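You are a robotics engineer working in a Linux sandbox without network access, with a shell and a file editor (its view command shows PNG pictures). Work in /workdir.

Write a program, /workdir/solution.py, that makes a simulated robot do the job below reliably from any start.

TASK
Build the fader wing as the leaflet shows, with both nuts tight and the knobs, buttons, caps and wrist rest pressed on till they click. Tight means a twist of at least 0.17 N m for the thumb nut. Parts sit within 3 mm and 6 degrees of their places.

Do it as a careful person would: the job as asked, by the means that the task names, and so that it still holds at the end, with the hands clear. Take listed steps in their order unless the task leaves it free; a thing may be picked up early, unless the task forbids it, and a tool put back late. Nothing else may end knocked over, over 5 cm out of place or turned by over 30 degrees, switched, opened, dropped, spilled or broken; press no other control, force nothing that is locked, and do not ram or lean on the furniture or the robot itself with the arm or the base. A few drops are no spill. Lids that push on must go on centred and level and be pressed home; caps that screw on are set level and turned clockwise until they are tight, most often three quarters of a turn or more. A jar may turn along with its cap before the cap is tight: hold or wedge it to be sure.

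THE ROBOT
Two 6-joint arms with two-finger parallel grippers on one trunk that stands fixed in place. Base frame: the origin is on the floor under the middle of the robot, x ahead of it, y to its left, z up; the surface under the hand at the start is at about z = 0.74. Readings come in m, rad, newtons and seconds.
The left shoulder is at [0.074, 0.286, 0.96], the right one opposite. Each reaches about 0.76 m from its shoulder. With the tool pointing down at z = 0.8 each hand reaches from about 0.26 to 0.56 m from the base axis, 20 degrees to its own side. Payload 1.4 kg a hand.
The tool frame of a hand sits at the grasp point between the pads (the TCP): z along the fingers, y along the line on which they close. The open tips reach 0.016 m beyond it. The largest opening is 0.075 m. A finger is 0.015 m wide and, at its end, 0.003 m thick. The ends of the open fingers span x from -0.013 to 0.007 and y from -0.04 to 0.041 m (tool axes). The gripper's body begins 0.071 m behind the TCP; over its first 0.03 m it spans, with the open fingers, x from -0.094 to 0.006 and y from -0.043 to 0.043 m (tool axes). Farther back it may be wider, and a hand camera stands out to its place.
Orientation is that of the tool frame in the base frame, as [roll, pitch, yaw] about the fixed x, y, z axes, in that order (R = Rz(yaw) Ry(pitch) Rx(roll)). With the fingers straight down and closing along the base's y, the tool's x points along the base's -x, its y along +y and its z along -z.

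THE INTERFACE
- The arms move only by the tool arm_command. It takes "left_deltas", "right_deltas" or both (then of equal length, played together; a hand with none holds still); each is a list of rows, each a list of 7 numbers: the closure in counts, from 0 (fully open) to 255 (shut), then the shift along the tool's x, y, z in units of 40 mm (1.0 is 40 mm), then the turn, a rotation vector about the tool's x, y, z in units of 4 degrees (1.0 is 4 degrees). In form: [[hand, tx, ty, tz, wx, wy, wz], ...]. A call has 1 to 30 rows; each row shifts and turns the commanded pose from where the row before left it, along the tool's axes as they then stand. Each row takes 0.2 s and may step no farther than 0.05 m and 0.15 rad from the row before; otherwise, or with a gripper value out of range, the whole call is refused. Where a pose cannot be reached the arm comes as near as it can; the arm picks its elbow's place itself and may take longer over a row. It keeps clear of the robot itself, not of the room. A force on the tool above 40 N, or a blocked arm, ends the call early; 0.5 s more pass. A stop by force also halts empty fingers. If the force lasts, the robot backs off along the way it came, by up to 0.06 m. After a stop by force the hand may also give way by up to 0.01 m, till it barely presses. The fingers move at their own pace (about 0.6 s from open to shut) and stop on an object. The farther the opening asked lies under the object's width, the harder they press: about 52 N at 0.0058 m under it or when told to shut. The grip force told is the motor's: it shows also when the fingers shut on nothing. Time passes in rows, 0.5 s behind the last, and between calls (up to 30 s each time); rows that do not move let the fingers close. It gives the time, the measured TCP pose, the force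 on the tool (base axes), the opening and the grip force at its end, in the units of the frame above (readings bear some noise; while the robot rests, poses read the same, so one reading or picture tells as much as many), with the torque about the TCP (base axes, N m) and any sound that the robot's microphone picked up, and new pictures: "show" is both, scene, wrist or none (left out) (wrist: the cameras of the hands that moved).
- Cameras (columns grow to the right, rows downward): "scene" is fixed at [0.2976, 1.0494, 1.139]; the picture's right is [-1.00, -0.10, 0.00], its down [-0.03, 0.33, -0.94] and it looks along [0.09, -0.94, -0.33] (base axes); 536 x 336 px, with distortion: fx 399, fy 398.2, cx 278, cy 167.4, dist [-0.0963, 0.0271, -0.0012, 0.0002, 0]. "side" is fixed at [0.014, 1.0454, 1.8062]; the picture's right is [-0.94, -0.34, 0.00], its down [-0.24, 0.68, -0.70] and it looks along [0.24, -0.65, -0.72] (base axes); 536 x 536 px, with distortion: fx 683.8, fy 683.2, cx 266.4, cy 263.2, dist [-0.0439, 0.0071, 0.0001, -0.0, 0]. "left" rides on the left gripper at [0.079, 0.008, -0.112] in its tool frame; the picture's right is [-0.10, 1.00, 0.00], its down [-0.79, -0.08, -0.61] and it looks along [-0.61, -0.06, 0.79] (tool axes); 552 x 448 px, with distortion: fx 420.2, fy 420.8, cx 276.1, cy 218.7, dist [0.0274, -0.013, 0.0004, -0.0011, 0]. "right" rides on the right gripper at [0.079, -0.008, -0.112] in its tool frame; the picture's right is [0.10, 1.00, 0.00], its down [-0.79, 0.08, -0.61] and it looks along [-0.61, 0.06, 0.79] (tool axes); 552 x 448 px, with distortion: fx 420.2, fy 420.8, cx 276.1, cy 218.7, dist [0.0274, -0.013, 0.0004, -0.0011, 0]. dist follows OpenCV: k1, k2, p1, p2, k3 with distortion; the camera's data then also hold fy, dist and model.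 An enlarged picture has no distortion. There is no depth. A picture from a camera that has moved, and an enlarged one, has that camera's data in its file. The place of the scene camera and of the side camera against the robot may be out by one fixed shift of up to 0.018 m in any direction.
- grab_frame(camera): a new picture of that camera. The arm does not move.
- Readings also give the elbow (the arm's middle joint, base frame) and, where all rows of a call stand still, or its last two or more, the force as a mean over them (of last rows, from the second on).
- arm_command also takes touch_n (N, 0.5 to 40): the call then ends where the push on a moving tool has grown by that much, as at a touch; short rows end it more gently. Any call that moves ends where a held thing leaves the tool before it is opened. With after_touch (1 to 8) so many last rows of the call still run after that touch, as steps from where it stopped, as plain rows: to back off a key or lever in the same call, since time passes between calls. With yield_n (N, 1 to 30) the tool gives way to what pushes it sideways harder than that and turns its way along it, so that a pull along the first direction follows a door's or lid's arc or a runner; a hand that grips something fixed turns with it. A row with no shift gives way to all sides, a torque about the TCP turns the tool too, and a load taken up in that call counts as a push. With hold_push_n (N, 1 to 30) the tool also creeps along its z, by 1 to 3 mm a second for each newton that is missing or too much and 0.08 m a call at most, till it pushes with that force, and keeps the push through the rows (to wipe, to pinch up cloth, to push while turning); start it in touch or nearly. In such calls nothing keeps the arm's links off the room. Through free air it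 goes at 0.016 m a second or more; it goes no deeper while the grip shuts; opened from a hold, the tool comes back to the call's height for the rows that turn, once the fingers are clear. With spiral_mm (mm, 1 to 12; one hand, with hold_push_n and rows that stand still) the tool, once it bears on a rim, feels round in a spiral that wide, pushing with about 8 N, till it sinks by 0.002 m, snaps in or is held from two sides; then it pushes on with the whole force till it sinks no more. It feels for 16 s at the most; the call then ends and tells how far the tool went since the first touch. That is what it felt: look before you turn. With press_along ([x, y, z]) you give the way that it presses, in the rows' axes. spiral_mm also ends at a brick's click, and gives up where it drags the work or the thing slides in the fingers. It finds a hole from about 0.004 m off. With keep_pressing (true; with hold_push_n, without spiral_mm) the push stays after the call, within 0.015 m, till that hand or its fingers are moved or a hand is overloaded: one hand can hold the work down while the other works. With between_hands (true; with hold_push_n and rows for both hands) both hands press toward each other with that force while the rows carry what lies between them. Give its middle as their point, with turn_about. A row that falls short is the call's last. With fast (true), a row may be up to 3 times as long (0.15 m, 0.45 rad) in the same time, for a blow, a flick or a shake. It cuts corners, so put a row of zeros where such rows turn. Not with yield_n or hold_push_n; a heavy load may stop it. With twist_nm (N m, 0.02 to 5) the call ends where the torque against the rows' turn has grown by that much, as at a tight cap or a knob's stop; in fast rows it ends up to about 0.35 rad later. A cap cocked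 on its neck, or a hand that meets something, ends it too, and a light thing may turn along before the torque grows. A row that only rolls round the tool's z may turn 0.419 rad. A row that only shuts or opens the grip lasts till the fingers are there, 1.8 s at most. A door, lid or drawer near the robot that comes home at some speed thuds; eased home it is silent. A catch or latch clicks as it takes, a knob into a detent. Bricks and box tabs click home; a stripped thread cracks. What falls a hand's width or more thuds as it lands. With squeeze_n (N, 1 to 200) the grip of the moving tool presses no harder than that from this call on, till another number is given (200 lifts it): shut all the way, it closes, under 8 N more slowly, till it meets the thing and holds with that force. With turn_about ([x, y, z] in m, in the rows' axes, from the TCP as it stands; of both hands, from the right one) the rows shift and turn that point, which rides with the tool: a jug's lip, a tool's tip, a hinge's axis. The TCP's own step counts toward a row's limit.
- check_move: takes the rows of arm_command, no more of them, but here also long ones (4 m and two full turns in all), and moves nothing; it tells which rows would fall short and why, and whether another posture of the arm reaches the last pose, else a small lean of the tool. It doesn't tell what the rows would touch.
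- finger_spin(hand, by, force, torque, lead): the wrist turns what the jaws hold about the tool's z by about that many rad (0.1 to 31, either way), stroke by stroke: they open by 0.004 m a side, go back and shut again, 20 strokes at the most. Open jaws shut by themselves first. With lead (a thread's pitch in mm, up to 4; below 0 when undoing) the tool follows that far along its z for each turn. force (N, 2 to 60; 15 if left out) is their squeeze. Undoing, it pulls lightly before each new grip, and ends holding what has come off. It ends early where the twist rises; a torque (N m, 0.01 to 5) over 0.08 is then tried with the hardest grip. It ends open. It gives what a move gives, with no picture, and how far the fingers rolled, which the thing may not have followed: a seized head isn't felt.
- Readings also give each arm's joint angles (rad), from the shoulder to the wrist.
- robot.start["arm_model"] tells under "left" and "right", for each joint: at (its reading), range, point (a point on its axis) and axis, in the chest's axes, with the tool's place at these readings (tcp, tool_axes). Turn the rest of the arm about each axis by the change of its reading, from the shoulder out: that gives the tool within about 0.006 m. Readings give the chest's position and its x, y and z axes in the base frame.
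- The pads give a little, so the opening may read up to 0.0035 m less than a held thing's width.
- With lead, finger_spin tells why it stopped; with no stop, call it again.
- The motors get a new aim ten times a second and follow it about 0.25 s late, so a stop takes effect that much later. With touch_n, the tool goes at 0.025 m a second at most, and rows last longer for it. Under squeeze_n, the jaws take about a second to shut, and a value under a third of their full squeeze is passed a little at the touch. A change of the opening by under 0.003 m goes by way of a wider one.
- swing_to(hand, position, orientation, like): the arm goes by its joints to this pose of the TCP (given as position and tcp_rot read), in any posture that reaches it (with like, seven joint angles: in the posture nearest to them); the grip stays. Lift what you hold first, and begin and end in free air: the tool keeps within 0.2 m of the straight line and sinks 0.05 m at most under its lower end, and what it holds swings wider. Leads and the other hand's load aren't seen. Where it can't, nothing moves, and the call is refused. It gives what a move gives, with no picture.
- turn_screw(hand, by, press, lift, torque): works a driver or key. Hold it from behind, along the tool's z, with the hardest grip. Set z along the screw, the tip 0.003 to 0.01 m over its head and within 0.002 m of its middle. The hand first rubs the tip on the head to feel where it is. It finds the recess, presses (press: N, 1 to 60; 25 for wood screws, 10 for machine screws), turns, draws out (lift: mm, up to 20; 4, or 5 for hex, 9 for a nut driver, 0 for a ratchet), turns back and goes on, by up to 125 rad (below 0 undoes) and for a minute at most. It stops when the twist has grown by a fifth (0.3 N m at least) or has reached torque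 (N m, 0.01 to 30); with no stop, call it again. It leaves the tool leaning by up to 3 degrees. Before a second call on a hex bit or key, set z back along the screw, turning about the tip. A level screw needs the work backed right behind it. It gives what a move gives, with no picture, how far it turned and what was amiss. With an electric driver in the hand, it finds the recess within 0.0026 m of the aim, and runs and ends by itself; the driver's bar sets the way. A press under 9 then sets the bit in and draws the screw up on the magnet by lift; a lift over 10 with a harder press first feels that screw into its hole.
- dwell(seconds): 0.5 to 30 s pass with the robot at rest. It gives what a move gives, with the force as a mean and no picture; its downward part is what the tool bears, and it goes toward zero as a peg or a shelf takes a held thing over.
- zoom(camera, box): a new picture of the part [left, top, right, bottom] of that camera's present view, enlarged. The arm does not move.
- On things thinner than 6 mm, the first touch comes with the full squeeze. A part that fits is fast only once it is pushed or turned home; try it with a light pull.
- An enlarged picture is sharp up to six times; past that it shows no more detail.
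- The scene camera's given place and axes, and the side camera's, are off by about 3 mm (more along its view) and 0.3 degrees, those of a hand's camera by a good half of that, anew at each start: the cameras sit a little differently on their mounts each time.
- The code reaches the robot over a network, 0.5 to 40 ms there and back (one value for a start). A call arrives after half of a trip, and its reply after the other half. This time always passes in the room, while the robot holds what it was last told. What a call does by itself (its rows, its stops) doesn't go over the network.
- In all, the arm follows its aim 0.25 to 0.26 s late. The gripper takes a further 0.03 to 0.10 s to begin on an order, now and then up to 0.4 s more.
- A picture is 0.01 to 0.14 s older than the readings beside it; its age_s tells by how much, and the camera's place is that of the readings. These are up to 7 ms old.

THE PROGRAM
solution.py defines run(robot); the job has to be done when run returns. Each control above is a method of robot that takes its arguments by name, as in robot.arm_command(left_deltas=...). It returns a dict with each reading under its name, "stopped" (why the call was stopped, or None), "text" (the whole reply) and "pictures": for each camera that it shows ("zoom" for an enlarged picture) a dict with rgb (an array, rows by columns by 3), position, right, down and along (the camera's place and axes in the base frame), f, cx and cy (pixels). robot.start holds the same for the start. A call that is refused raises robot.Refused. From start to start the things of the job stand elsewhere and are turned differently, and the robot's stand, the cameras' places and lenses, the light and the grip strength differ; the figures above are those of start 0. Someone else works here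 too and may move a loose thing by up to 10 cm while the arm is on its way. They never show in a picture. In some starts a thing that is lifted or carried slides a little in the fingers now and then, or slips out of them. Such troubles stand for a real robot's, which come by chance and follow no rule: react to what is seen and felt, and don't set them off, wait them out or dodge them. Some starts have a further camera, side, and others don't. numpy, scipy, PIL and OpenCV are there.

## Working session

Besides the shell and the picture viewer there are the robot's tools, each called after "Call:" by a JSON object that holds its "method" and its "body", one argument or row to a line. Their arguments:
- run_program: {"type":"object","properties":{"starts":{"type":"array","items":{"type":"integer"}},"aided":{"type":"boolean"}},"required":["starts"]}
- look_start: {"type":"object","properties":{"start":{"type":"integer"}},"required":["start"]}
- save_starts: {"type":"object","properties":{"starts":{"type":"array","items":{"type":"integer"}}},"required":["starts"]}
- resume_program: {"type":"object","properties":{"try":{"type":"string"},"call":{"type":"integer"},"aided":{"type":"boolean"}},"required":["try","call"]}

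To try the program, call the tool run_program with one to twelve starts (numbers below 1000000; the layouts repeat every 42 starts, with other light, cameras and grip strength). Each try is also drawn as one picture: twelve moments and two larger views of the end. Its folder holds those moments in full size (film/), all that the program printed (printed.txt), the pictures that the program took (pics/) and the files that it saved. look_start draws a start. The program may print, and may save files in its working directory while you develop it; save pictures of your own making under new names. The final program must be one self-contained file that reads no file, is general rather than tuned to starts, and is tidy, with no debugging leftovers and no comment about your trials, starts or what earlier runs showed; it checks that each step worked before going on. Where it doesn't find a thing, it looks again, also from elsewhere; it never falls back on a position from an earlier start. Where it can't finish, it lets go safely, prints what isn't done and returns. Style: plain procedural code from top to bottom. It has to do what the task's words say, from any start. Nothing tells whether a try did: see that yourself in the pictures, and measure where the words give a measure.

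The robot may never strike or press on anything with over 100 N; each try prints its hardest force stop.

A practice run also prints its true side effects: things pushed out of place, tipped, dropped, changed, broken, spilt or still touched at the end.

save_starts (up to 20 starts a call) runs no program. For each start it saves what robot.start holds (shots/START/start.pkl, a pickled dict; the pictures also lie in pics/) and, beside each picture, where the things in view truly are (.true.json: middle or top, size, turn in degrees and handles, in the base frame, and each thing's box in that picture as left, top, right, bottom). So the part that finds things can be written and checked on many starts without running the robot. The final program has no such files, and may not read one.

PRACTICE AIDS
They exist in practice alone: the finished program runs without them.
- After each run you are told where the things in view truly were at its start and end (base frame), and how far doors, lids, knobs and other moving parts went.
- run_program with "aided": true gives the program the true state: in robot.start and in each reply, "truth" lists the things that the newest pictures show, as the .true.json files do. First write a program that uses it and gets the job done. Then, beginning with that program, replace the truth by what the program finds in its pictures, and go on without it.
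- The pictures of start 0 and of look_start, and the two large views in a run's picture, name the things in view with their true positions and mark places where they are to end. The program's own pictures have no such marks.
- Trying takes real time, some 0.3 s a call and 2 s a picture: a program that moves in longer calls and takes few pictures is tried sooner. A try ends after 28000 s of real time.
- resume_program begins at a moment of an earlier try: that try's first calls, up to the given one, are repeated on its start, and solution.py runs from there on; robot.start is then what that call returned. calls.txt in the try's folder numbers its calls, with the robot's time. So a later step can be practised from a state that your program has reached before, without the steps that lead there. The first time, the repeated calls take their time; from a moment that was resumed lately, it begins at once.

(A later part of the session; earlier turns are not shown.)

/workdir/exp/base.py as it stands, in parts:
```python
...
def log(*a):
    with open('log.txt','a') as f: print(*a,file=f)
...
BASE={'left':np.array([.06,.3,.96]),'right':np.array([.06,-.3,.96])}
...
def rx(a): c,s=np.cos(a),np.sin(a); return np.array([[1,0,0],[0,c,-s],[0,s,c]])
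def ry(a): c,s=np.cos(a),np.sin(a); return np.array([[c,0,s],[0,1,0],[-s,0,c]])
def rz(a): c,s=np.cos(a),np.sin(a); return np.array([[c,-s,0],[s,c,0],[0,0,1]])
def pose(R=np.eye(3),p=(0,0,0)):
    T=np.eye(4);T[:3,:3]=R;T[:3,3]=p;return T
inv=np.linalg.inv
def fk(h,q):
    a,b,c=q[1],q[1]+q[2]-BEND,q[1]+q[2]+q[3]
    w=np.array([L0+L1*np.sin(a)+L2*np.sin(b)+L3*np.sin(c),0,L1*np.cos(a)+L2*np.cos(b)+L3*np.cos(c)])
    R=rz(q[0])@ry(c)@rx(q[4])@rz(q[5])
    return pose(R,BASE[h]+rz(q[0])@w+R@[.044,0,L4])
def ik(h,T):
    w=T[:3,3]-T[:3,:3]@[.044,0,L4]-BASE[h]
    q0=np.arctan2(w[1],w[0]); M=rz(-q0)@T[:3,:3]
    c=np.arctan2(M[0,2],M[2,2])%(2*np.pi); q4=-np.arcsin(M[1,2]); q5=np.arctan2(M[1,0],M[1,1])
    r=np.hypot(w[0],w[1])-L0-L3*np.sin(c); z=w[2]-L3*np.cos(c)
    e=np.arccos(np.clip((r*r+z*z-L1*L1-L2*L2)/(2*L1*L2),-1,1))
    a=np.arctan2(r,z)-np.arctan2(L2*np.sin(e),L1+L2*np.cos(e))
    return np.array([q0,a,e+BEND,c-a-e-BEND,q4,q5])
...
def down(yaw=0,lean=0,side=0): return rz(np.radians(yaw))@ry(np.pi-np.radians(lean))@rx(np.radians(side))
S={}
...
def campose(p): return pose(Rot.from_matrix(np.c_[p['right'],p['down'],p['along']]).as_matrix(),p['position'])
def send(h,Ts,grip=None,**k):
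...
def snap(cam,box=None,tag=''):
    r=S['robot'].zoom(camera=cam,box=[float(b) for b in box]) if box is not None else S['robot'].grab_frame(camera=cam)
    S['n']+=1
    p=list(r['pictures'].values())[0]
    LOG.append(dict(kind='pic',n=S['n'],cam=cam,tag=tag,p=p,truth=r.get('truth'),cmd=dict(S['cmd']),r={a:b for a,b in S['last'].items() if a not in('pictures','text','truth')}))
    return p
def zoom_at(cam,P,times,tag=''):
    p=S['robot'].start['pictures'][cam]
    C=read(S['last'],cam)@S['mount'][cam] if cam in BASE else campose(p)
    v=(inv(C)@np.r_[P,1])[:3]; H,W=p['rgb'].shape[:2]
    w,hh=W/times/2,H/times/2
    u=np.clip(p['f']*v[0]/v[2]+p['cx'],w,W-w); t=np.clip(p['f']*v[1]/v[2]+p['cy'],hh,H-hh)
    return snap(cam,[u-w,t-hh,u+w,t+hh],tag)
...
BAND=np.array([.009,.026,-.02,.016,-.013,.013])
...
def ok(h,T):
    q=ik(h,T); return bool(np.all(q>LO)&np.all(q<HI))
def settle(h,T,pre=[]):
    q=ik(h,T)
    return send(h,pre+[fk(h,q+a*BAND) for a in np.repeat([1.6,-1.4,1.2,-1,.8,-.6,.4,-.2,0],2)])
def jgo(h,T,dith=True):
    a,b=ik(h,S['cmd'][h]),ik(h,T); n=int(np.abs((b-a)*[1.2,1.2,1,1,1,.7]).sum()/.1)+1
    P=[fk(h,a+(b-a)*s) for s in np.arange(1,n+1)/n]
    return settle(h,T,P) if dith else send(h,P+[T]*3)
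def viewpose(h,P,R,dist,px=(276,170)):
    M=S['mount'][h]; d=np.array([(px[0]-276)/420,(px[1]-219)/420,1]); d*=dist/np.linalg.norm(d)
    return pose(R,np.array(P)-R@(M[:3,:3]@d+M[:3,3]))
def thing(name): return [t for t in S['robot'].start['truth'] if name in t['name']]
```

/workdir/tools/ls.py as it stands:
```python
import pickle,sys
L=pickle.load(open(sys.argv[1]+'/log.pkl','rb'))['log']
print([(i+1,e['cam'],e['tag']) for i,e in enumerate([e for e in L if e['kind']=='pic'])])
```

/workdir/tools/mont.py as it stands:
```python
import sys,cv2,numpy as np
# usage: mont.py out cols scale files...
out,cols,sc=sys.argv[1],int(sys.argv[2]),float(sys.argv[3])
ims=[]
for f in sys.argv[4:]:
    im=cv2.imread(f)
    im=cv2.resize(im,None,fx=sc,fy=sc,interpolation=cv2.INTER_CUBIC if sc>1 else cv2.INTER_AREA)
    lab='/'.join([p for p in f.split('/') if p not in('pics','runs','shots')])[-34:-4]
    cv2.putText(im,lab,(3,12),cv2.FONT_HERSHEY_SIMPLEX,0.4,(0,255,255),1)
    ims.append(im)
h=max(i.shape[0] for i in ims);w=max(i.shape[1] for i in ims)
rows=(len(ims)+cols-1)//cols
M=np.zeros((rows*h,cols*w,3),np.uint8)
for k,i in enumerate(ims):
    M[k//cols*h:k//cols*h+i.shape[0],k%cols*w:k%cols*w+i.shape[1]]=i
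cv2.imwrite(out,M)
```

View /workdir/view/a.png

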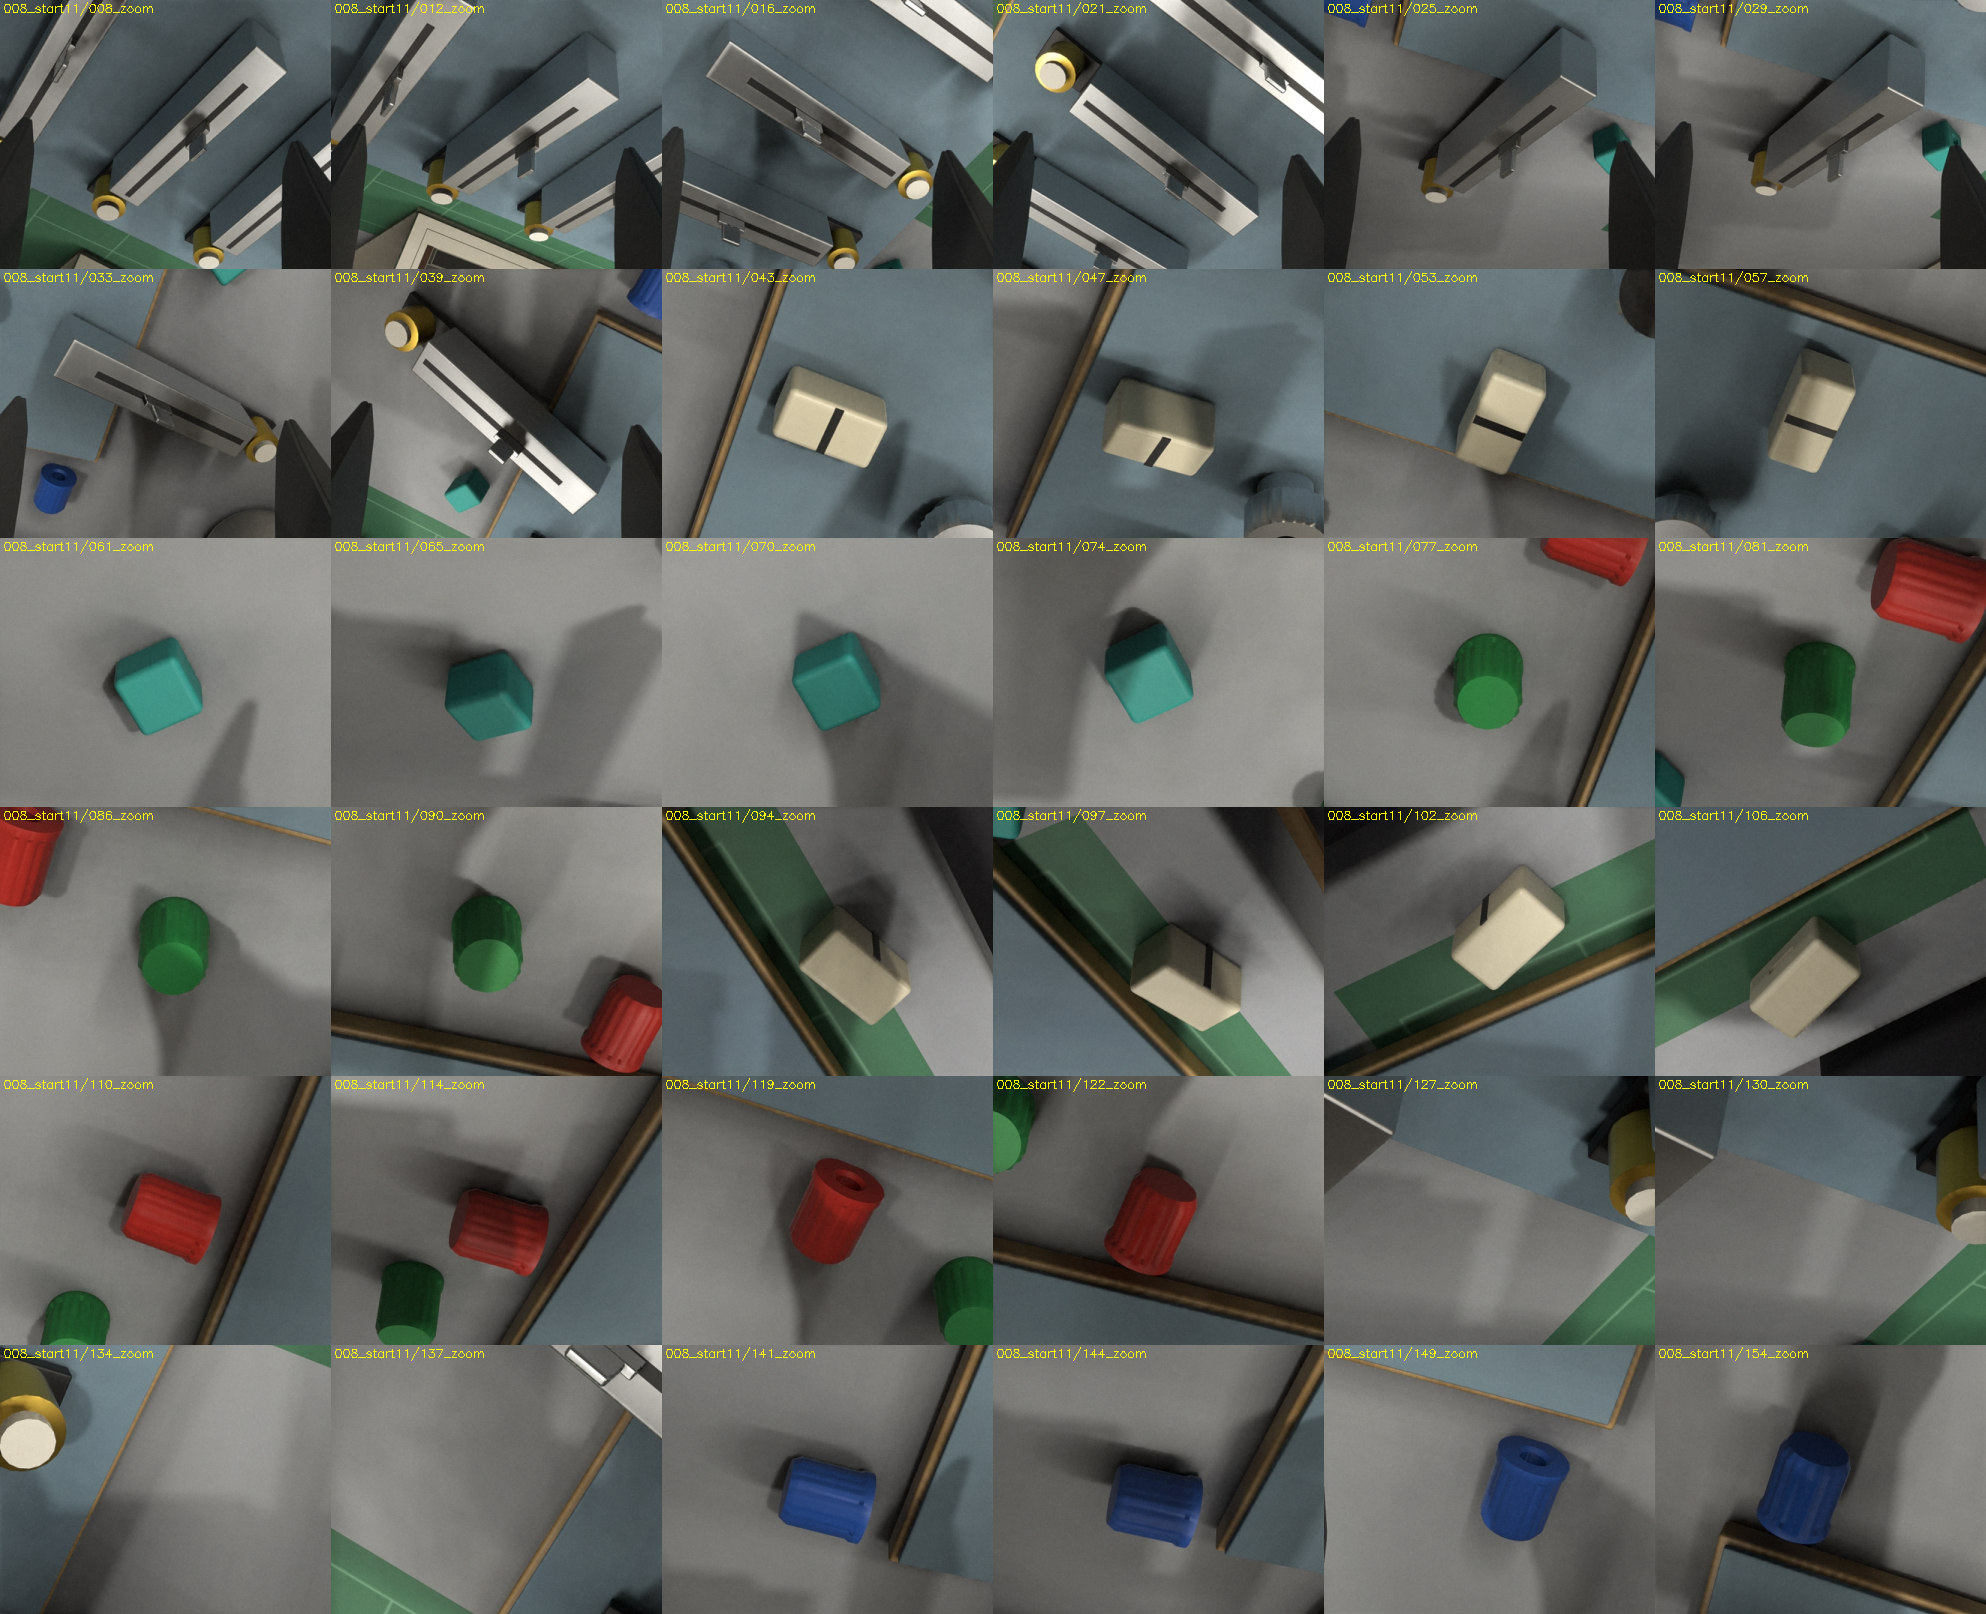

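```bash
cd /workdir; python3 tools/ls.py runs/008_start19; F=($(ls runs/008_start19/pics/*zoom.png)); P=runs/007_start6/pics; python3 tools/mont.py view/a.png 4 0.85 ${F[@]:0:4} ${F[@]:20:4} $P/014_zoom.png $P/019_zoom.png $P/013_left.png $P/018_left.png $P/045_zoom.png $P/050_zoom.png $P/055_zoom.png $P/060_zoom.png
```

```text
[(1, 'right', 'motor fader 90 -63'), (2, 'right', 'motor fader 90 -63'), (3, 'right', 'motor fader 90 -63'), (4, 'right', 'motor fader 90 -63'), (5, 'right', 'motor fader 0 -89'), (6, 'right', 'motor fader 0 -89'), (7, 'right', 'motor fader 0 -89'), (8, 'right', 'motor fader 0 -89'), (9, 'right', 'fader cap 0 0'), (10, 'right', 'fader cap 0 0'), (11, 'right', 'fader cap 0 0'), (12, 'right', 'fader cap 0 0'), (13, 'right', 'green knob 0 -101'), (14, 'right', 'green knob 0 -101'), (15, 'right', 'green knob 0 -101'), (16, 'right', 'green knob 0 -101'), (17, 'right', 'mute button 0 154'), (18, 'right', 'mute button 0 154'), (19, 'right', 'mute button 0 154'), (20, 'right', 'mute button 0 154'), (21, 'right', 'mute button 90 -116'), (22, 'right', 'mute button 90 -116'), (23, 'right', 'mute button 90 -116'), (24, 'right', 'mute button 90 -116')]
```

View /workdir/view/a.png

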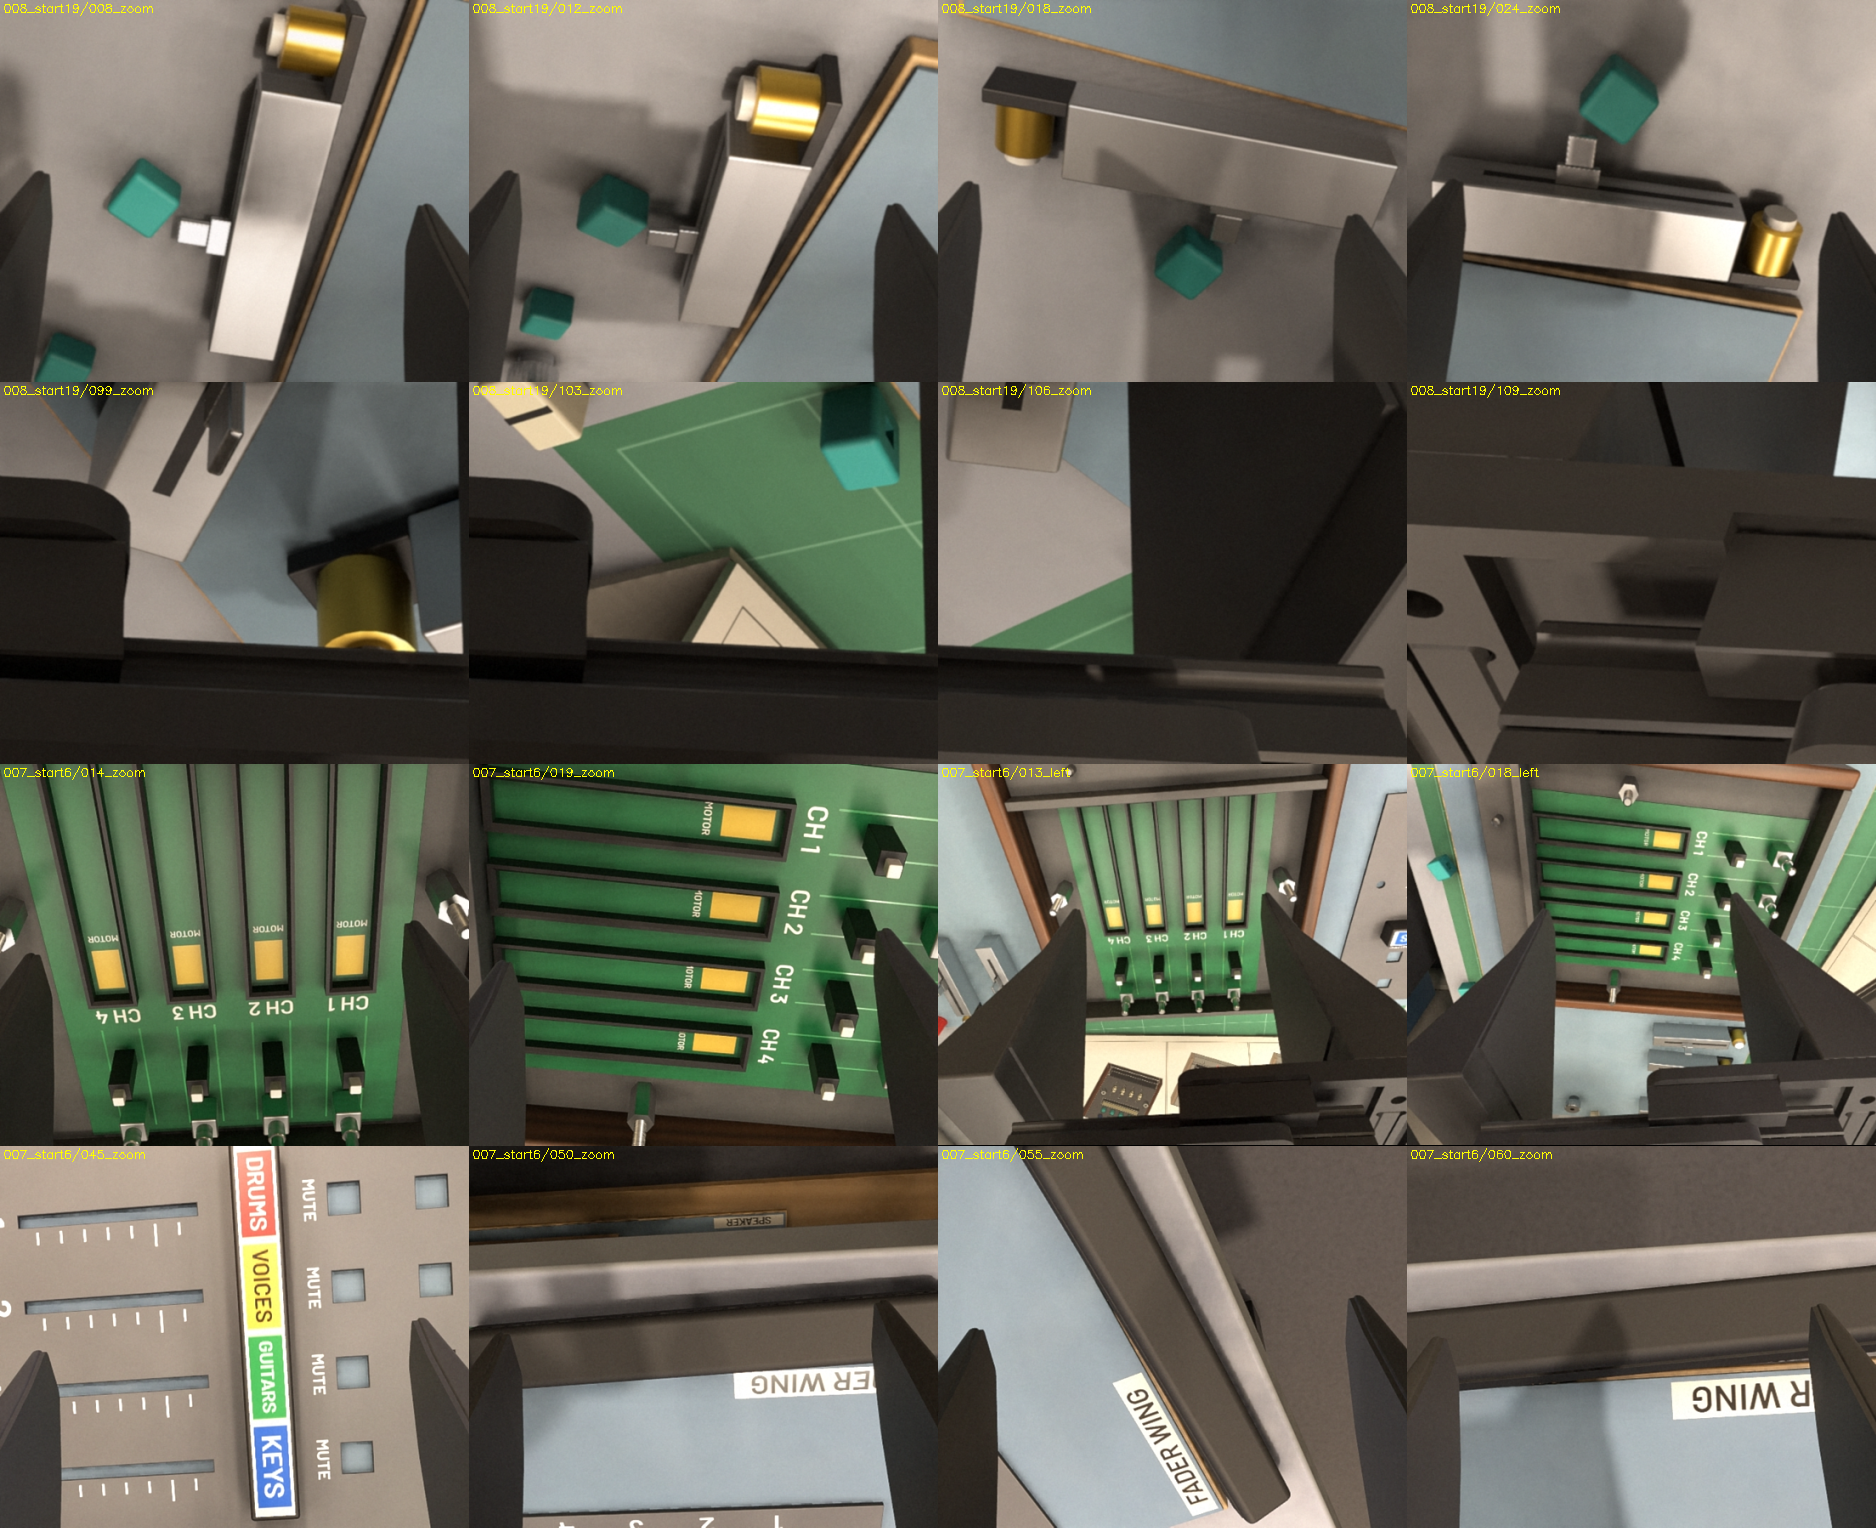

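```bash
cd /workdir; cat > tools/rect.py <<'E'
import json,cv2,numpy as np
def load(f):
    p=json.load(open(f.replace('.png','.json'))); p['rgb']=cv2.imread(f)[:,:,::-1].copy()
    for k in('position','right','down','along'): p[k]=np.array(p[k])
    return p
def proj(p,P):
    d=P-p['position']; z=d@p['along']
    return np.stack([p['f']*(d@p['right'])/z+p['cx'],p['f']*(d@p['down'])/z+p['cy']],-1)
def rect(p,o,xr,yr,z,s=4,grid=10):
    # x to the right, y up ; mm
    xs=np.arange(xr[0]*s,xr[1]*s)/s; ys=np.arange(yr[1]*s,yr[0]*s,-1)/s
    X,Y=np.meshgrid(xs,ys); uv=proj(p,np.array(o)+np.stack([X,Y,X*0+z],-1)/1000).astype(np.float32)
    im=cv2.remap(p['rgb'][:,:,::-1].copy(),uv[...,0],uv[...,1],cv2.INTER_CUBIC)
    im=(255*(im/255.)**.65).astype(np.uint8)
    for x in range(int(np.ceil(xr[0]/grid)*grid),int(xr[1]),grid):
        u=int((x-xr[0])*s)
        if x%(2*grid)==0: cv2.putText(im,str(x),(u-10,12),0,.38,(0,255,255),1)
        for y in range(int(np.ceil(yr[0]/grid)*grid),int(yr[1]),grid):
            v=int((yr[1]-y)*s); cv2.circle(im,(u,v),1,(0,0,255),-1)
            if y%(2*grid)==0: cv2.putText(im,str(y),(0,v+4),0,.38,(0,255,255),1)
    return im
E
python3 - <<'E'
import sys;sys.path.insert(0,'tools')
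from rect import *
a=rect(load('runs/007_start6/pics/006_zoom.png'),(.44,.28,.749),(-135,135),(-130,130),10,3.6)
b=rect(load('runs/007_start6/pics/007_zoom.png'),(.4745,.55,.749),(-125,125),(-130,130),2,3.6)
cv2.imwrite('view/a.png',np.hstack([a,b]))
E
```

```text
(no output)
```

View /workdir/view/a.png

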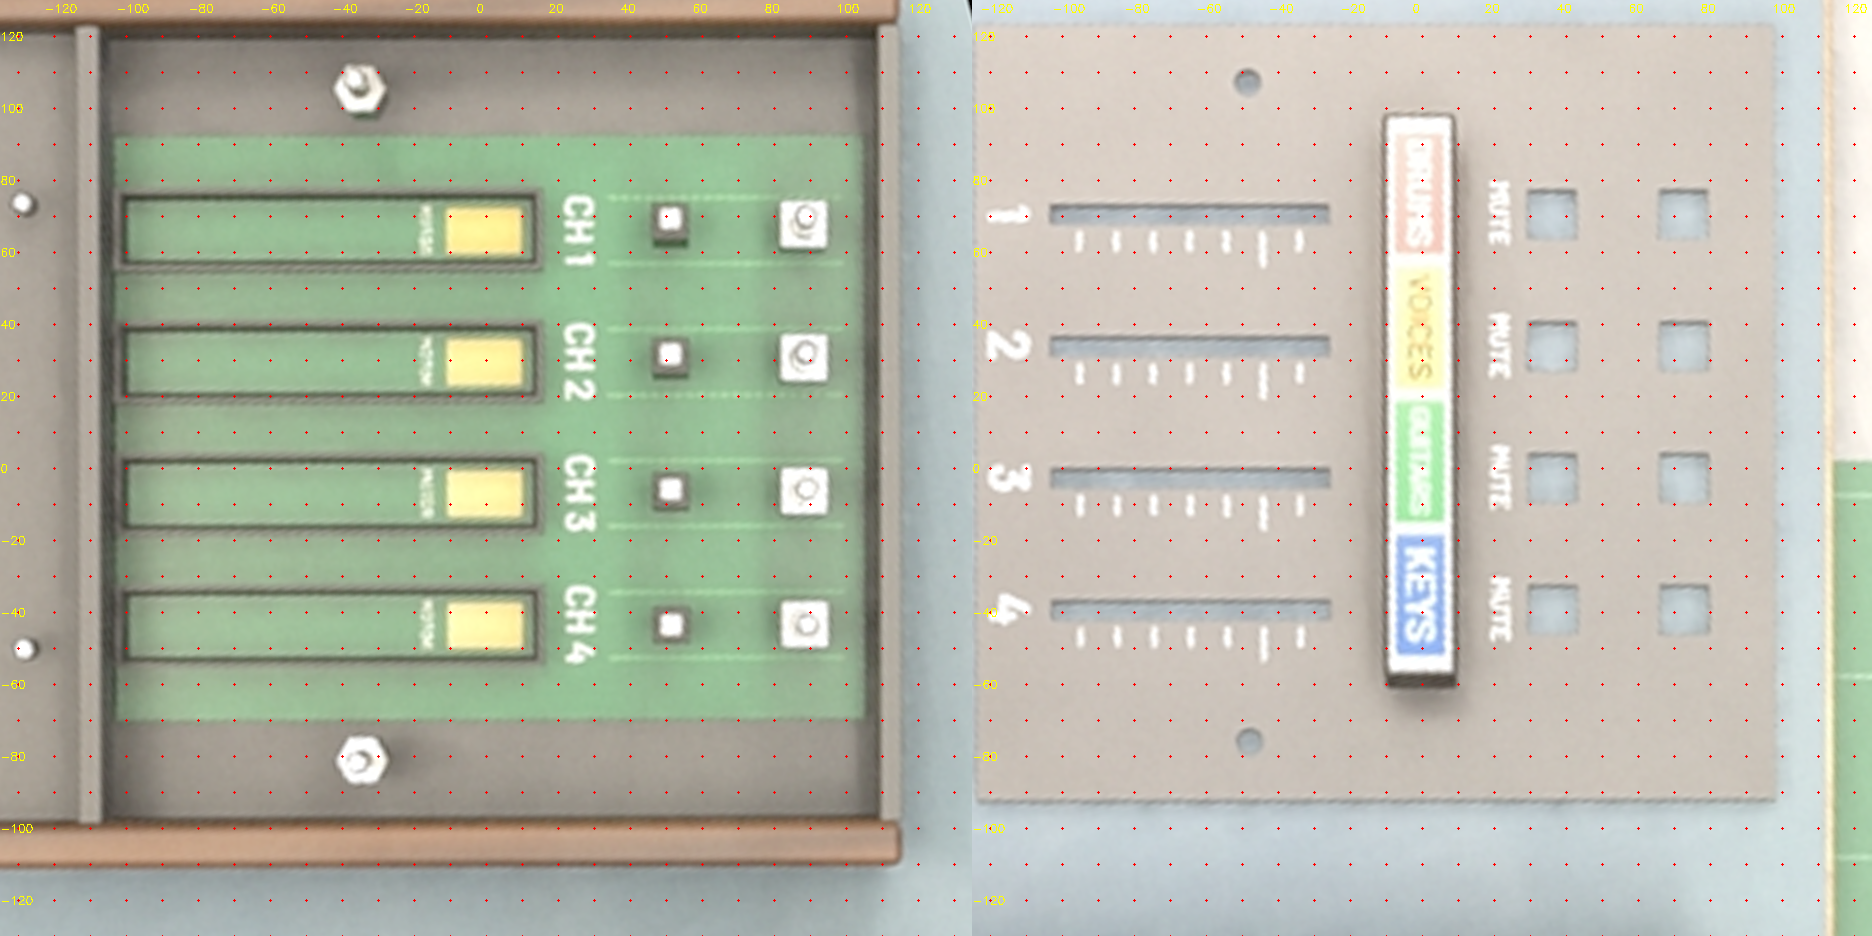

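```bash
cd /workdir
cat > exp/vis.py <<'E'
from scipy.spatial import ConvexHull
def box(x0,x1,y0,y1,z0,z1): return np.array([[x,y,z] for x in(x0,x1) for y in(y0,y1) for z in(z0,z1)],float)
def post(x,y,h,z0,z1): return box(x-h,x+h,y-h,y+h,z0,z1)
def lathe(prof,x=0,y=0,n=24,ph=0):
    a=np.arange(n)*2*np.pi/n+ph
    return np.vstack([np.c_[x+r*np.cos(a),y+r*np.sin(a),np.full(n,z)] for r,z in prof])
def rounded(c,r):
    mid=c.mean(0); ball=np.array([[np.cos(a)*np.cos(b),np.sin(a)*np.cos(b),np.sin(b)] for a in np.radians([0,30,60,90]) for b in np.radians([0,30,60,90])])
    return np.vstack([p+np.sign(p-mid)*r*(ball-1) for p in c])
def patch(x0,x1,y0,y1,z): return np.array([[x0,y0,z],[x1,y0,z],[x1,y1,z],[x0,y1,z]],float)
def topo(solids,marks,step):
    """sample points as (vertex a, vertex b, fraction) so that they follow parameter changes"""
    rows=[];planes=[];off=0
    for P in solids:
        H=ConvexHull(P); planes.append(np.unique(H.equations.round(5),axis=0))
        for i,s in enumerate(H.simplices):
            for k,j in enumerate(H.neighbors[i]):
                n1,n2=H.equations[i,:3],H.equations[j,:3]
                if i<j and n1@n2<.9999: rows.append((off+s[k-1],off+s[k-2],n1,n2,n1@n2<.75))
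        off+=len(P)
    for P in marks:
        n=np.cross(P[1]-P[0],P[2]-P[1]); n/=np.linalg.norm(n)
        for k in range(len(P)): rows.append((off+k,off+(k+1)%len(P),n,n,True))
        off+=len(P)
    V=np.vstack(solids+marks); out=[]
    for a,b,n1,n2,sh in rows:
        L=np.linalg.norm(V[a]-V[b]); n=int(L/step+np.random.rand())
        for f in (np.arange(n)+.5)/max(n,1): out.append((a,b,f,*n1,*n2,sh))
    o=np.array(out); a,b,f=o[:,0].astype(int),o[:,1].astype(int),o[:,2:3]
    t=V[b]-V[a]; t/=np.linalg.norm(t,axis=1)[:,None]
    pl=np.vstack(planes)*[1,1,1,.001]
    return dict(a=a,b=b,f=f,p=(V[a]*(1-f)+V[b]*f)/1000,t=t,n1=o[:,3:6],n2=o[:,6:9],sharp=o[:,9]>0,planes=pl,first=np.cumsum([0]+[len(p) for p in planes[:-1]]))
def hidden(m,eye,P,eps=.0004):
    N,d=m['planes'][:,:3],m['planes'][:,3]
    ray=eye-P; ray/=np.linalg.norm(ray,axis=1)[:,None]
    s=P@N.T+d+.00005; r=ray@N.T; r[np.abs(r)<1e-9]=1e-9
    t=-s/r
    lo=np.maximum.reduceat(np.where(r<0,t,eps),m['first'],1); hi=np.minimum.reduceat(np.where(r>0,t,9),m['first'],1)
    return (np.maximum(lo,eps)<hi).any(1)
def project(v,Pc): return Pc[:,:2]/Pc[:,2:]*v['f']+v['c']
def mkview(p):
    rgb=p['rgb']
    if 'dist' in p: rgb=cv2.undistort(rgb,np.array([[p['f'],0,p['cx']],[0,p['fy'],p['cy']],[0,0,1]]),np.array(p['dist'],float),None,np.array([[p['f'],0,p['cx']],[0,p['f'],p['cy']],[0,0,1]]))
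    return dict(rgb=rgb,f=p['f'],c=np.array([p['cx'],p['cy']]),T=campose(p),log=np.log(cv2.GaussianBlur(rgb.astype(np.float32),(0,0),.7)+25),mask=None)
def outline(v,m,M):
    eye=inv(M)[:3,3]; ray=eye-m['p']; f1=(ray*m['n1']).sum(1)>0; f2=(ray*m['n2']).sum(1)>0
    i=np.flatnonzero((f1!=f2)|(f1&m['sharp']))
    Pc=m['p'][i]@M[:3,:3].T+M[:3,3]; uv=project(v,Pc); H,W=v['rgb'].shape[:2]
    k=(Pc[:,2]>.02)&(uv>3).all(1)&(uv<[W-4,H-4]).all(1); i=i[k]; uv=uv[k]
    if v['mask'] is not None: i=i[~v['mask'][uv[:,1].astype(int),uv[:,0].astype(int)]]
    return i[~hidden(m,eye,m['p'][i])] if len(i) else i
def match(v,m,M,i,reach):
    Pc=m['p'][i]@M[:3,:3].T+M[:3,3]; uv=project(v,Pc); t=project(v,Pc+1e-4*m['t'][i]@M[:3,:3].T)-uv
    t/=np.linalg.norm(t,axis=1)[:,None]+1e-12; n=t[:,::-1]*[1,-1]
    s=np.arange(-reach-1.5,reach+1.6,.5); prof=0
    for a in(-1.5,0,1.5):
        xy=(uv[:,None]+a*t[:,None]+s[None,:,None]*n[:,None]).astype(np.float32)
        prof=prof+cv2.remap(v['log'],xy,None,cv2.INTER_LINEAR,borderMode=cv2.BORDER_REPLICATE)/3
    g=np.linalg.norm(prof[:,4:]-prof[:,:-4],axis=2); s=s[3:-3]
    c=g[:,1:-1]; peak=(c>=g[:,2:])&(c>g[:,:-2])&(c>.06)
    sc=peak*np.sqrt(c)*np.exp(-(s/reach)**2); k=sc.argmax(1); r=np.arange(len(k))
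    d=s[k]+.25*(g[r,k]-g[r,k+2])/(g[r,k]-2*g[r,k+1]+g[r,k+2]-1e-9)
    w=peak[r,k]*np.minimum(c[r,k]/.25,1); d=np.where(w>0,d,0)
    G=np.c_[n,-(n*Pc[:,:2]).sum(1)/Pc[:,2]]*(v['f']/Pc[:,2:])
    return uv,n,d,w,G,Pc
def step(M,x,c):
    R=Rot.from_rotvec(x[3:]).as_matrix(); return pose(R,c+x[:3]-R@c)@M
def track(v,m,M,reaches=(20,14,10,7,5,3,3,2),sig=(.01,.05)):
    for reach in reaches:
        i=outline(v,m,M)
        if len(i)<10: return M,0,None
        uv,n,d,w,G,Pc=match(v,m,M,i,reach); c=Pc.mean(0); J=np.c_[G,np.cross(Pc-c,G)]; x=np.zeros(6)
        for sc in(1,.6,.35,.2,.2):
            W=w/(1+((d-J@x)/(reach*sc))**2)**2
            A=J.T@(J*W[:,None]); x=np.linalg.solve(A+np.diag(np.repeat(sig,3)**-2.)*reach**2,J.T@(W*d))
        M=step(M,x,c)
    return M,np.mean((w>0)&(np.abs(d-J@x)<1)),(A,c)
def slide(v,m,M,rad):
    i=outline(v,m,M); uv,n,*_=match(v,m,M,i,1)
    L=cv2.resize(v['log'],None,fx=.5,fy=.5,interpolation=cv2.INTER_AREA); gx=cv2.Sobel(L,-1,1,0)/4; gy=cv2.Sobel(L,-1,0,1)/4; r=rad//2
    maps=[]
    for a in np.arange(8)*np.pi/8:
        e=np.linalg.norm(gx*np.cos(a)+gy*np.sin(a),axis=2)-np.linalg.norm(gy*np.cos(a)-gx*np.sin(a),axis=2)
        e=np.clip(e/.3,-.3,1).astype(np.float32); maps.append(np.pad(cv2.GaussianBlur(e,(0,0),1),r+1))
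    b=np.round(np.arctan2(n[:,1],n[:,0])/np.pi*8).astype(int)%8; acc=0
    for (x,y),k in zip((uv/2).astype(int),b): acc=acc+maps[k][y+1:y+2*r+2,x+1:x+2*r+2]
    y,x=np.unravel_index(acc.argmax(),acc.shape); d=2*(np.array([x,y])-r)/v['f']
    return step(M,np.r_[0,0,0,-d[1],d[0],0],np.zeros(3))
def draw(v,m,M,sc=2,im=None):
    if im is None: im=cv2.resize((255*(v['rgb'][:,:,::-1]/255.)**.7).astype(np.uint8),None,fx=sc,fy=sc,interpolation=cv2.INTER_CUBIC)
    i=outline(v,m,M)
    if len(i):
        uv,n,d,w,G,Pc=match(v,m,M,i,2)
        for u,dd,ww in zip(uv,d,w): cv2.circle(im,tuple(((u+.5)*sc*16-8).astype(int)),12,(0,255,255) if ww>0 and abs(dd)<1 else (0,0,255),-1,cv2.LINE_AA,4)
    return im
E
cat > exp/e5.py <<'E'
def clear(T):
    P=np.array([[0,.04,.016],[0,-.04,.016],[-.095,.06,-.07],[-.095,-.06,-.07],[.1,0,-.1]])@T[:3,:3].T+T[:3,3]
    return P[:,2].min()>.825 and T[0,3]>.24 and P[:,0].max()<S['c'][0]+.19 and P[4,0]>.2
def main(robot):
    c=S['c']=np.array(thing('chassis')[0]['centre']); rng=np.random.default_rng(1)
    for h,n in (('left',26),('right',16)):
        if h=='right': jgo('left',pose(down(20),(.3,.5,.95)))
        else: jgo('right',pose(down(0),(.28,-.3,.95)))
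        for g in (0,255,128,0):
            send(h,[S['cmd'][h]]*6,grip=g); snap(h,[0,0,552,448],'fing')
        k=0
        while k<n:
            P=c+rng.uniform(-.06,.06,3)*[1,1,0]
            az=np.degrees(np.arctan2(*(P-BASE[h])[1::-1]))
            R=rz(np.radians(az))@ry(-np.radians(rng.uniform(-15,35)))@rx(np.radians(rng.uniform(-25,25)))@down(rng.uniform(-110,110))
            T=viewpose(h,P,R,rng.uniform(.2,.42),(276,140))
            if not(ok(h,T) and clear(T)): continue
            a,b=ik(h,S['cmd'][h]),ik(h,T)
            if not all(clear(fk(h,a+(b-a)*s)) for s in np.linspace(.3,1,10)): continue
            k+=1
            jgo(h,T,False); snap(h,[0,0,552,448],'ch go')
            settle(h,T); snap(h,[0,0,552,448],'ch')
            if k%2==0: zoom_at(h,P,2.2,'chz')
            if k%6==0:
                for sg in(1,-1):
                    send(h,[fk(h,b+sg*a*BAND) for a in(2,3,3,2,1,.5,0,0,0)]); snap(h,[0,0,552,448],'ch from%d'%sg)
E
cat exp/base.py exp/e5.py > solution.py; timeout 100 python3 tools/dry.py 0 13
```

```text
start 0 calls 124 rows 2225 pics 125
start 13 calls 123 rows 2194 pics 125
```

Call:
{"method": "run_program", "body": {
  "starts": [0,13,16],
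  "aided": true
}}

```text
start 0: the program ran to its end; ended at 520 s after 249 calls; force stops 0; side effects: none; picture: runs/009_start0/film.png
truly, at the start (base frame, m): fader wing chassis middle [0.39, 0.18, 0.775], turned -90.0 degrees; face plate middle [0.425, 0.45, 0.758], turned -90.0 degrees; motor fader middle [0.475, 0.005, 0.768], turned -88.0 degrees; motor fader middle [0.465, -0.279, 0.759], turned 71.0 degrees; motor fader middle [0.579, -0.201, 0.759], turned -175.0 degrees; motor fader middle [0.474, -0.147, 0.768], turned 93.0 degrees; wrist rest middle [0.238, 0.448, 0.759], turned 88.0 degrees; fader cap middle [0.203, -0.089, 0.747], turned 30.0 degrees; mute button middle [0.377, -0.288, 0.746], turned 91.0 degrees; green knob middle [0.542, 0.066, 0.758], turned 139.0 degrees; fader cap middle [0.486, -0.195, 0.756], turned -175.0 degrees; mute button middle [0.204, 0.151, 0.746], turned 92.0 degrees; red knob middle [0.199, -0.188, 0.749], turned 101.0 degrees; fader cap middle [0.375, -0.105, 0.756], turned -82.0 degrees; mute button middle [0.535, -0.057, 0.755], turned 6.0 degrees; blue knob middle [0.204, 0.043, 0.749], turned 126.0 degrees
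truly, at the end (base frame, m): fader wing chassis middle [0.39, 0.18, 0.775], turned -90.0 degrees; face plate middle [0.425, 0.45, 0.758], turned -90.0 degrees; motor fader middle [0.475, 0.005, 0.768], turned -88.0 degrees; motor fader middle [0.465, -0.279, 0.759], turned 71.0 degrees; motor fader middle [0.579, -0.201, 0.759], turned -175.0 degrees; motor fader middle [0.474, -0.147, 0.768], turned 93.0 degrees; wrist rest middle [0.238, 0.448, 0.759], turned 88.0 degrees; fader cap middle [0.203, -0.089, 0.747], turned 30.0 degrees; green knob middle [0.542, 0.066, 0.758], turned 139.0 degrees; fader cap middle [0.486, -0.195, 0.756], turned -175.0 degrees; mute button middle [0.204, 0.151, 0.746], turned 92.0 degrees; red knob middle [0.199, -0.188, 0.749], turned 101.0 degrees; fader cap middle [0.375, -0.105, 0.756], turned -82.0 degrees; mute button middle [0.535, -0.057, 0.755], turned 6.0 degrees; blue knob middle [0.204, 0.043, 0.749], turned 126.0 degrees; fader cap middle [0.325, -0.15, 0.756], turned -102.0 degrees

start 13: the program ran to its end; ended at 513 s after 248 calls; force stops 0; side effects: none; picture: runs/009_start13/film.png
truly, at the start (base frame, m): fader wing chassis middle [0.44, 0.28, 0.775], turned -90.0 degrees; face plate middle [0.474, 0.55, 0.758], turned -90.0 degrees; motor fader middle [0.525, 0.105, 0.768], turned -88.0 degrees; motor fader middle [0.525, 0.05, 0.768], turned -93.0 degrees; motor fader middle [0.479, -0.102, 0.768], turned -83.0 degrees; motor fader middle [0.554, -0.059, 0.768], turned -83.0 degrees; wrist rest middle [0.321, 0.55, 0.759], turned -90.0 degrees; fader cap middle [0.675, 0.02, 0.747], turned 77.0 degrees; mute button middle [0.479, -0.163, 0.746], turned -163.0 degrees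; green knob middle [0.261, 0.14, 0.749], turned 110.0 degrees; fader cap middle [0.25, -0.08, 0.747], turned 51.0 degrees; mute button middle [0.26, -0.027, 0.746], turned 174.0 degrees; red knob middle [0.405, -0.195, 0.749], turned -149.0 degrees; fader cap middle [0.365, -0.201, 0.747], turned -113.0 degrees; mute button middle [0.263, 0.056, 0.746], turned -133.0 degrees; blue knob middle [0.271, 0.272, 0.749], turned -113.0 degrees
truly, at the end (base frame, m): fader wing chassis middle [0.44, 0.28, 0.775], turned -90.0 degrees; face plate middle [0.474, 0.55, 0.758], turned -90.0 degrees; motor fader middle [0.525, 0.105, 0.768], turned -88.0 degrees; motor fader middle [0.525, 0.05, 0.768], turned -93.0 degrees; motor fader middle [0.479, -0.102, 0.768], turned -83.0 degrees; motor fader middle [0.554, -0.059, 0.768], turned -83.0 degrees; wrist rest middle [0.321, 0.55, 0.759], turned -90.0 degrees; fader cap middle [0.675, 0.02, 0.747], turned 77.0 degrees; mute button middle [0.479, -0.163, 0.746], turned -163.0 degrees; green knob middle [0.261, 0.14, 0.749], turned 110.0 degrees; fader cap middle [0.25, -0.08, 0.747], turned 51.0 degrees; mute button middle [0.26, -0.027, 0.746], turned 174.0 degrees; red knob middle [0.405, -0.195, 0.749], turned -149.0 degrees; fader cap middle [0.365, -0.201, 0.747], turned -113.0 degrees; mute button middle [0.263, 0.056, 0.746], turned -133.0 degrees; blue knob middle [0.271, 0.272, 0.749], turned -113.0 degrees

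start 16: the program ran to its end; ended at 536 s after 254 calls; force stops 0; side effects: none; picture: runs/009_start16/film.png
truly, at the start (base frame, m): fader wing chassis middle [0.44, 0.13, 0.775], turned -90.0 degrees; face plate middle [0.475, 0.4, 0.758], turned -90.0 degrees; motor fader middle [0.525, -0.045, 0.768], turned -88.0 degrees; motor fader middle [0.525, -0.1, 0.768], turned -93.0 degrees; motor fader middle [0.637, -0.153, 0.759], turned -9.0 degrees; motor fader middle [0.555, -0.294, 0.765], turned 16.0 degrees; wrist rest middle [0.321, 0.4, 0.759], turned -90.0 degrees; fader cap middle [0.466, -0.233, 0.756], turned 41.0 degrees; mute button middle [0.254, -0.08, 0.746], turned -172.0 degrees; green knob middle [0.29, 0.226, 0.758], turned -115.0 degrees; fader cap middle [0.425, -0.1, 0.756], turned -86.0 degrees; mute button middle [0.273, -0.337, 0.746], turned 77.0 degrees; red knob middle [0.29, 0.123, 0.758], turned 20.0 degrees; fader cap middle [0.263, -0.225, 0.747], turned 87.0 degrees; mute button middle [0.269, 0.056, 0.75], turned 11.0 degrees; blue knob middle [0.374, -0.334, 0.749], turned -65.0 degrees
truly, at the end (base frame, m): fader wing chassis middle [0.44, 0.13, 0.775], turned -90.0 degrees; face plate middle [0.475, 0.4, 0.758], turned -90.0 degrees; motor fader middle [0.525, -0.045, 0.768], turned -88.0 degrees; motor fader middle [0.525, -0.1, 0.768], turned -93.0 degrees; motor fader middle [0.637, -0.153, 0.759], turned -9.0 degrees; motor fader middle [0.555, -0.294, 0.765], turned 16.0 degrees; wrist rest middle [0.321, 0.4, 0.759], turned -90.0 degrees; fader cap middle [0.466, -0.233, 0.756], turned 41.0 degrees; mute button middle [0.254, -0.08, 0.746], turned -172.0 degrees; green knob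 middle [0.29, 0.226, 0.758], turned -115.0 degrees; fader cap middle [0.425, -0.1, 0.756], turned -86.0 degrees; mute button middle [0.273, -0.337, 0.746], turned 77.0 degrees; red knob middle [0.29, 0.123, 0.758], turned 20.0 degrees; fader cap middle [0.263, -0.225, 0.747], turned 87.0 degrees; mute button middle [0.269, 0.056, 0.75], turned 11.0 degrees; blue knob middle [0.374, -0.334, 0.749], turned -65.0 degrees
```

```bash
cd /workdir; cat runs/009_start*/log.txt; F=($(ls runs/009_start0/pics/*zoom.png)); python3 tools/mont.py view/a.png 3 1.1 ${F[@]:0:3}
```

```text
cat: 'runs/009_start*/log.txt': No such file or directory
```

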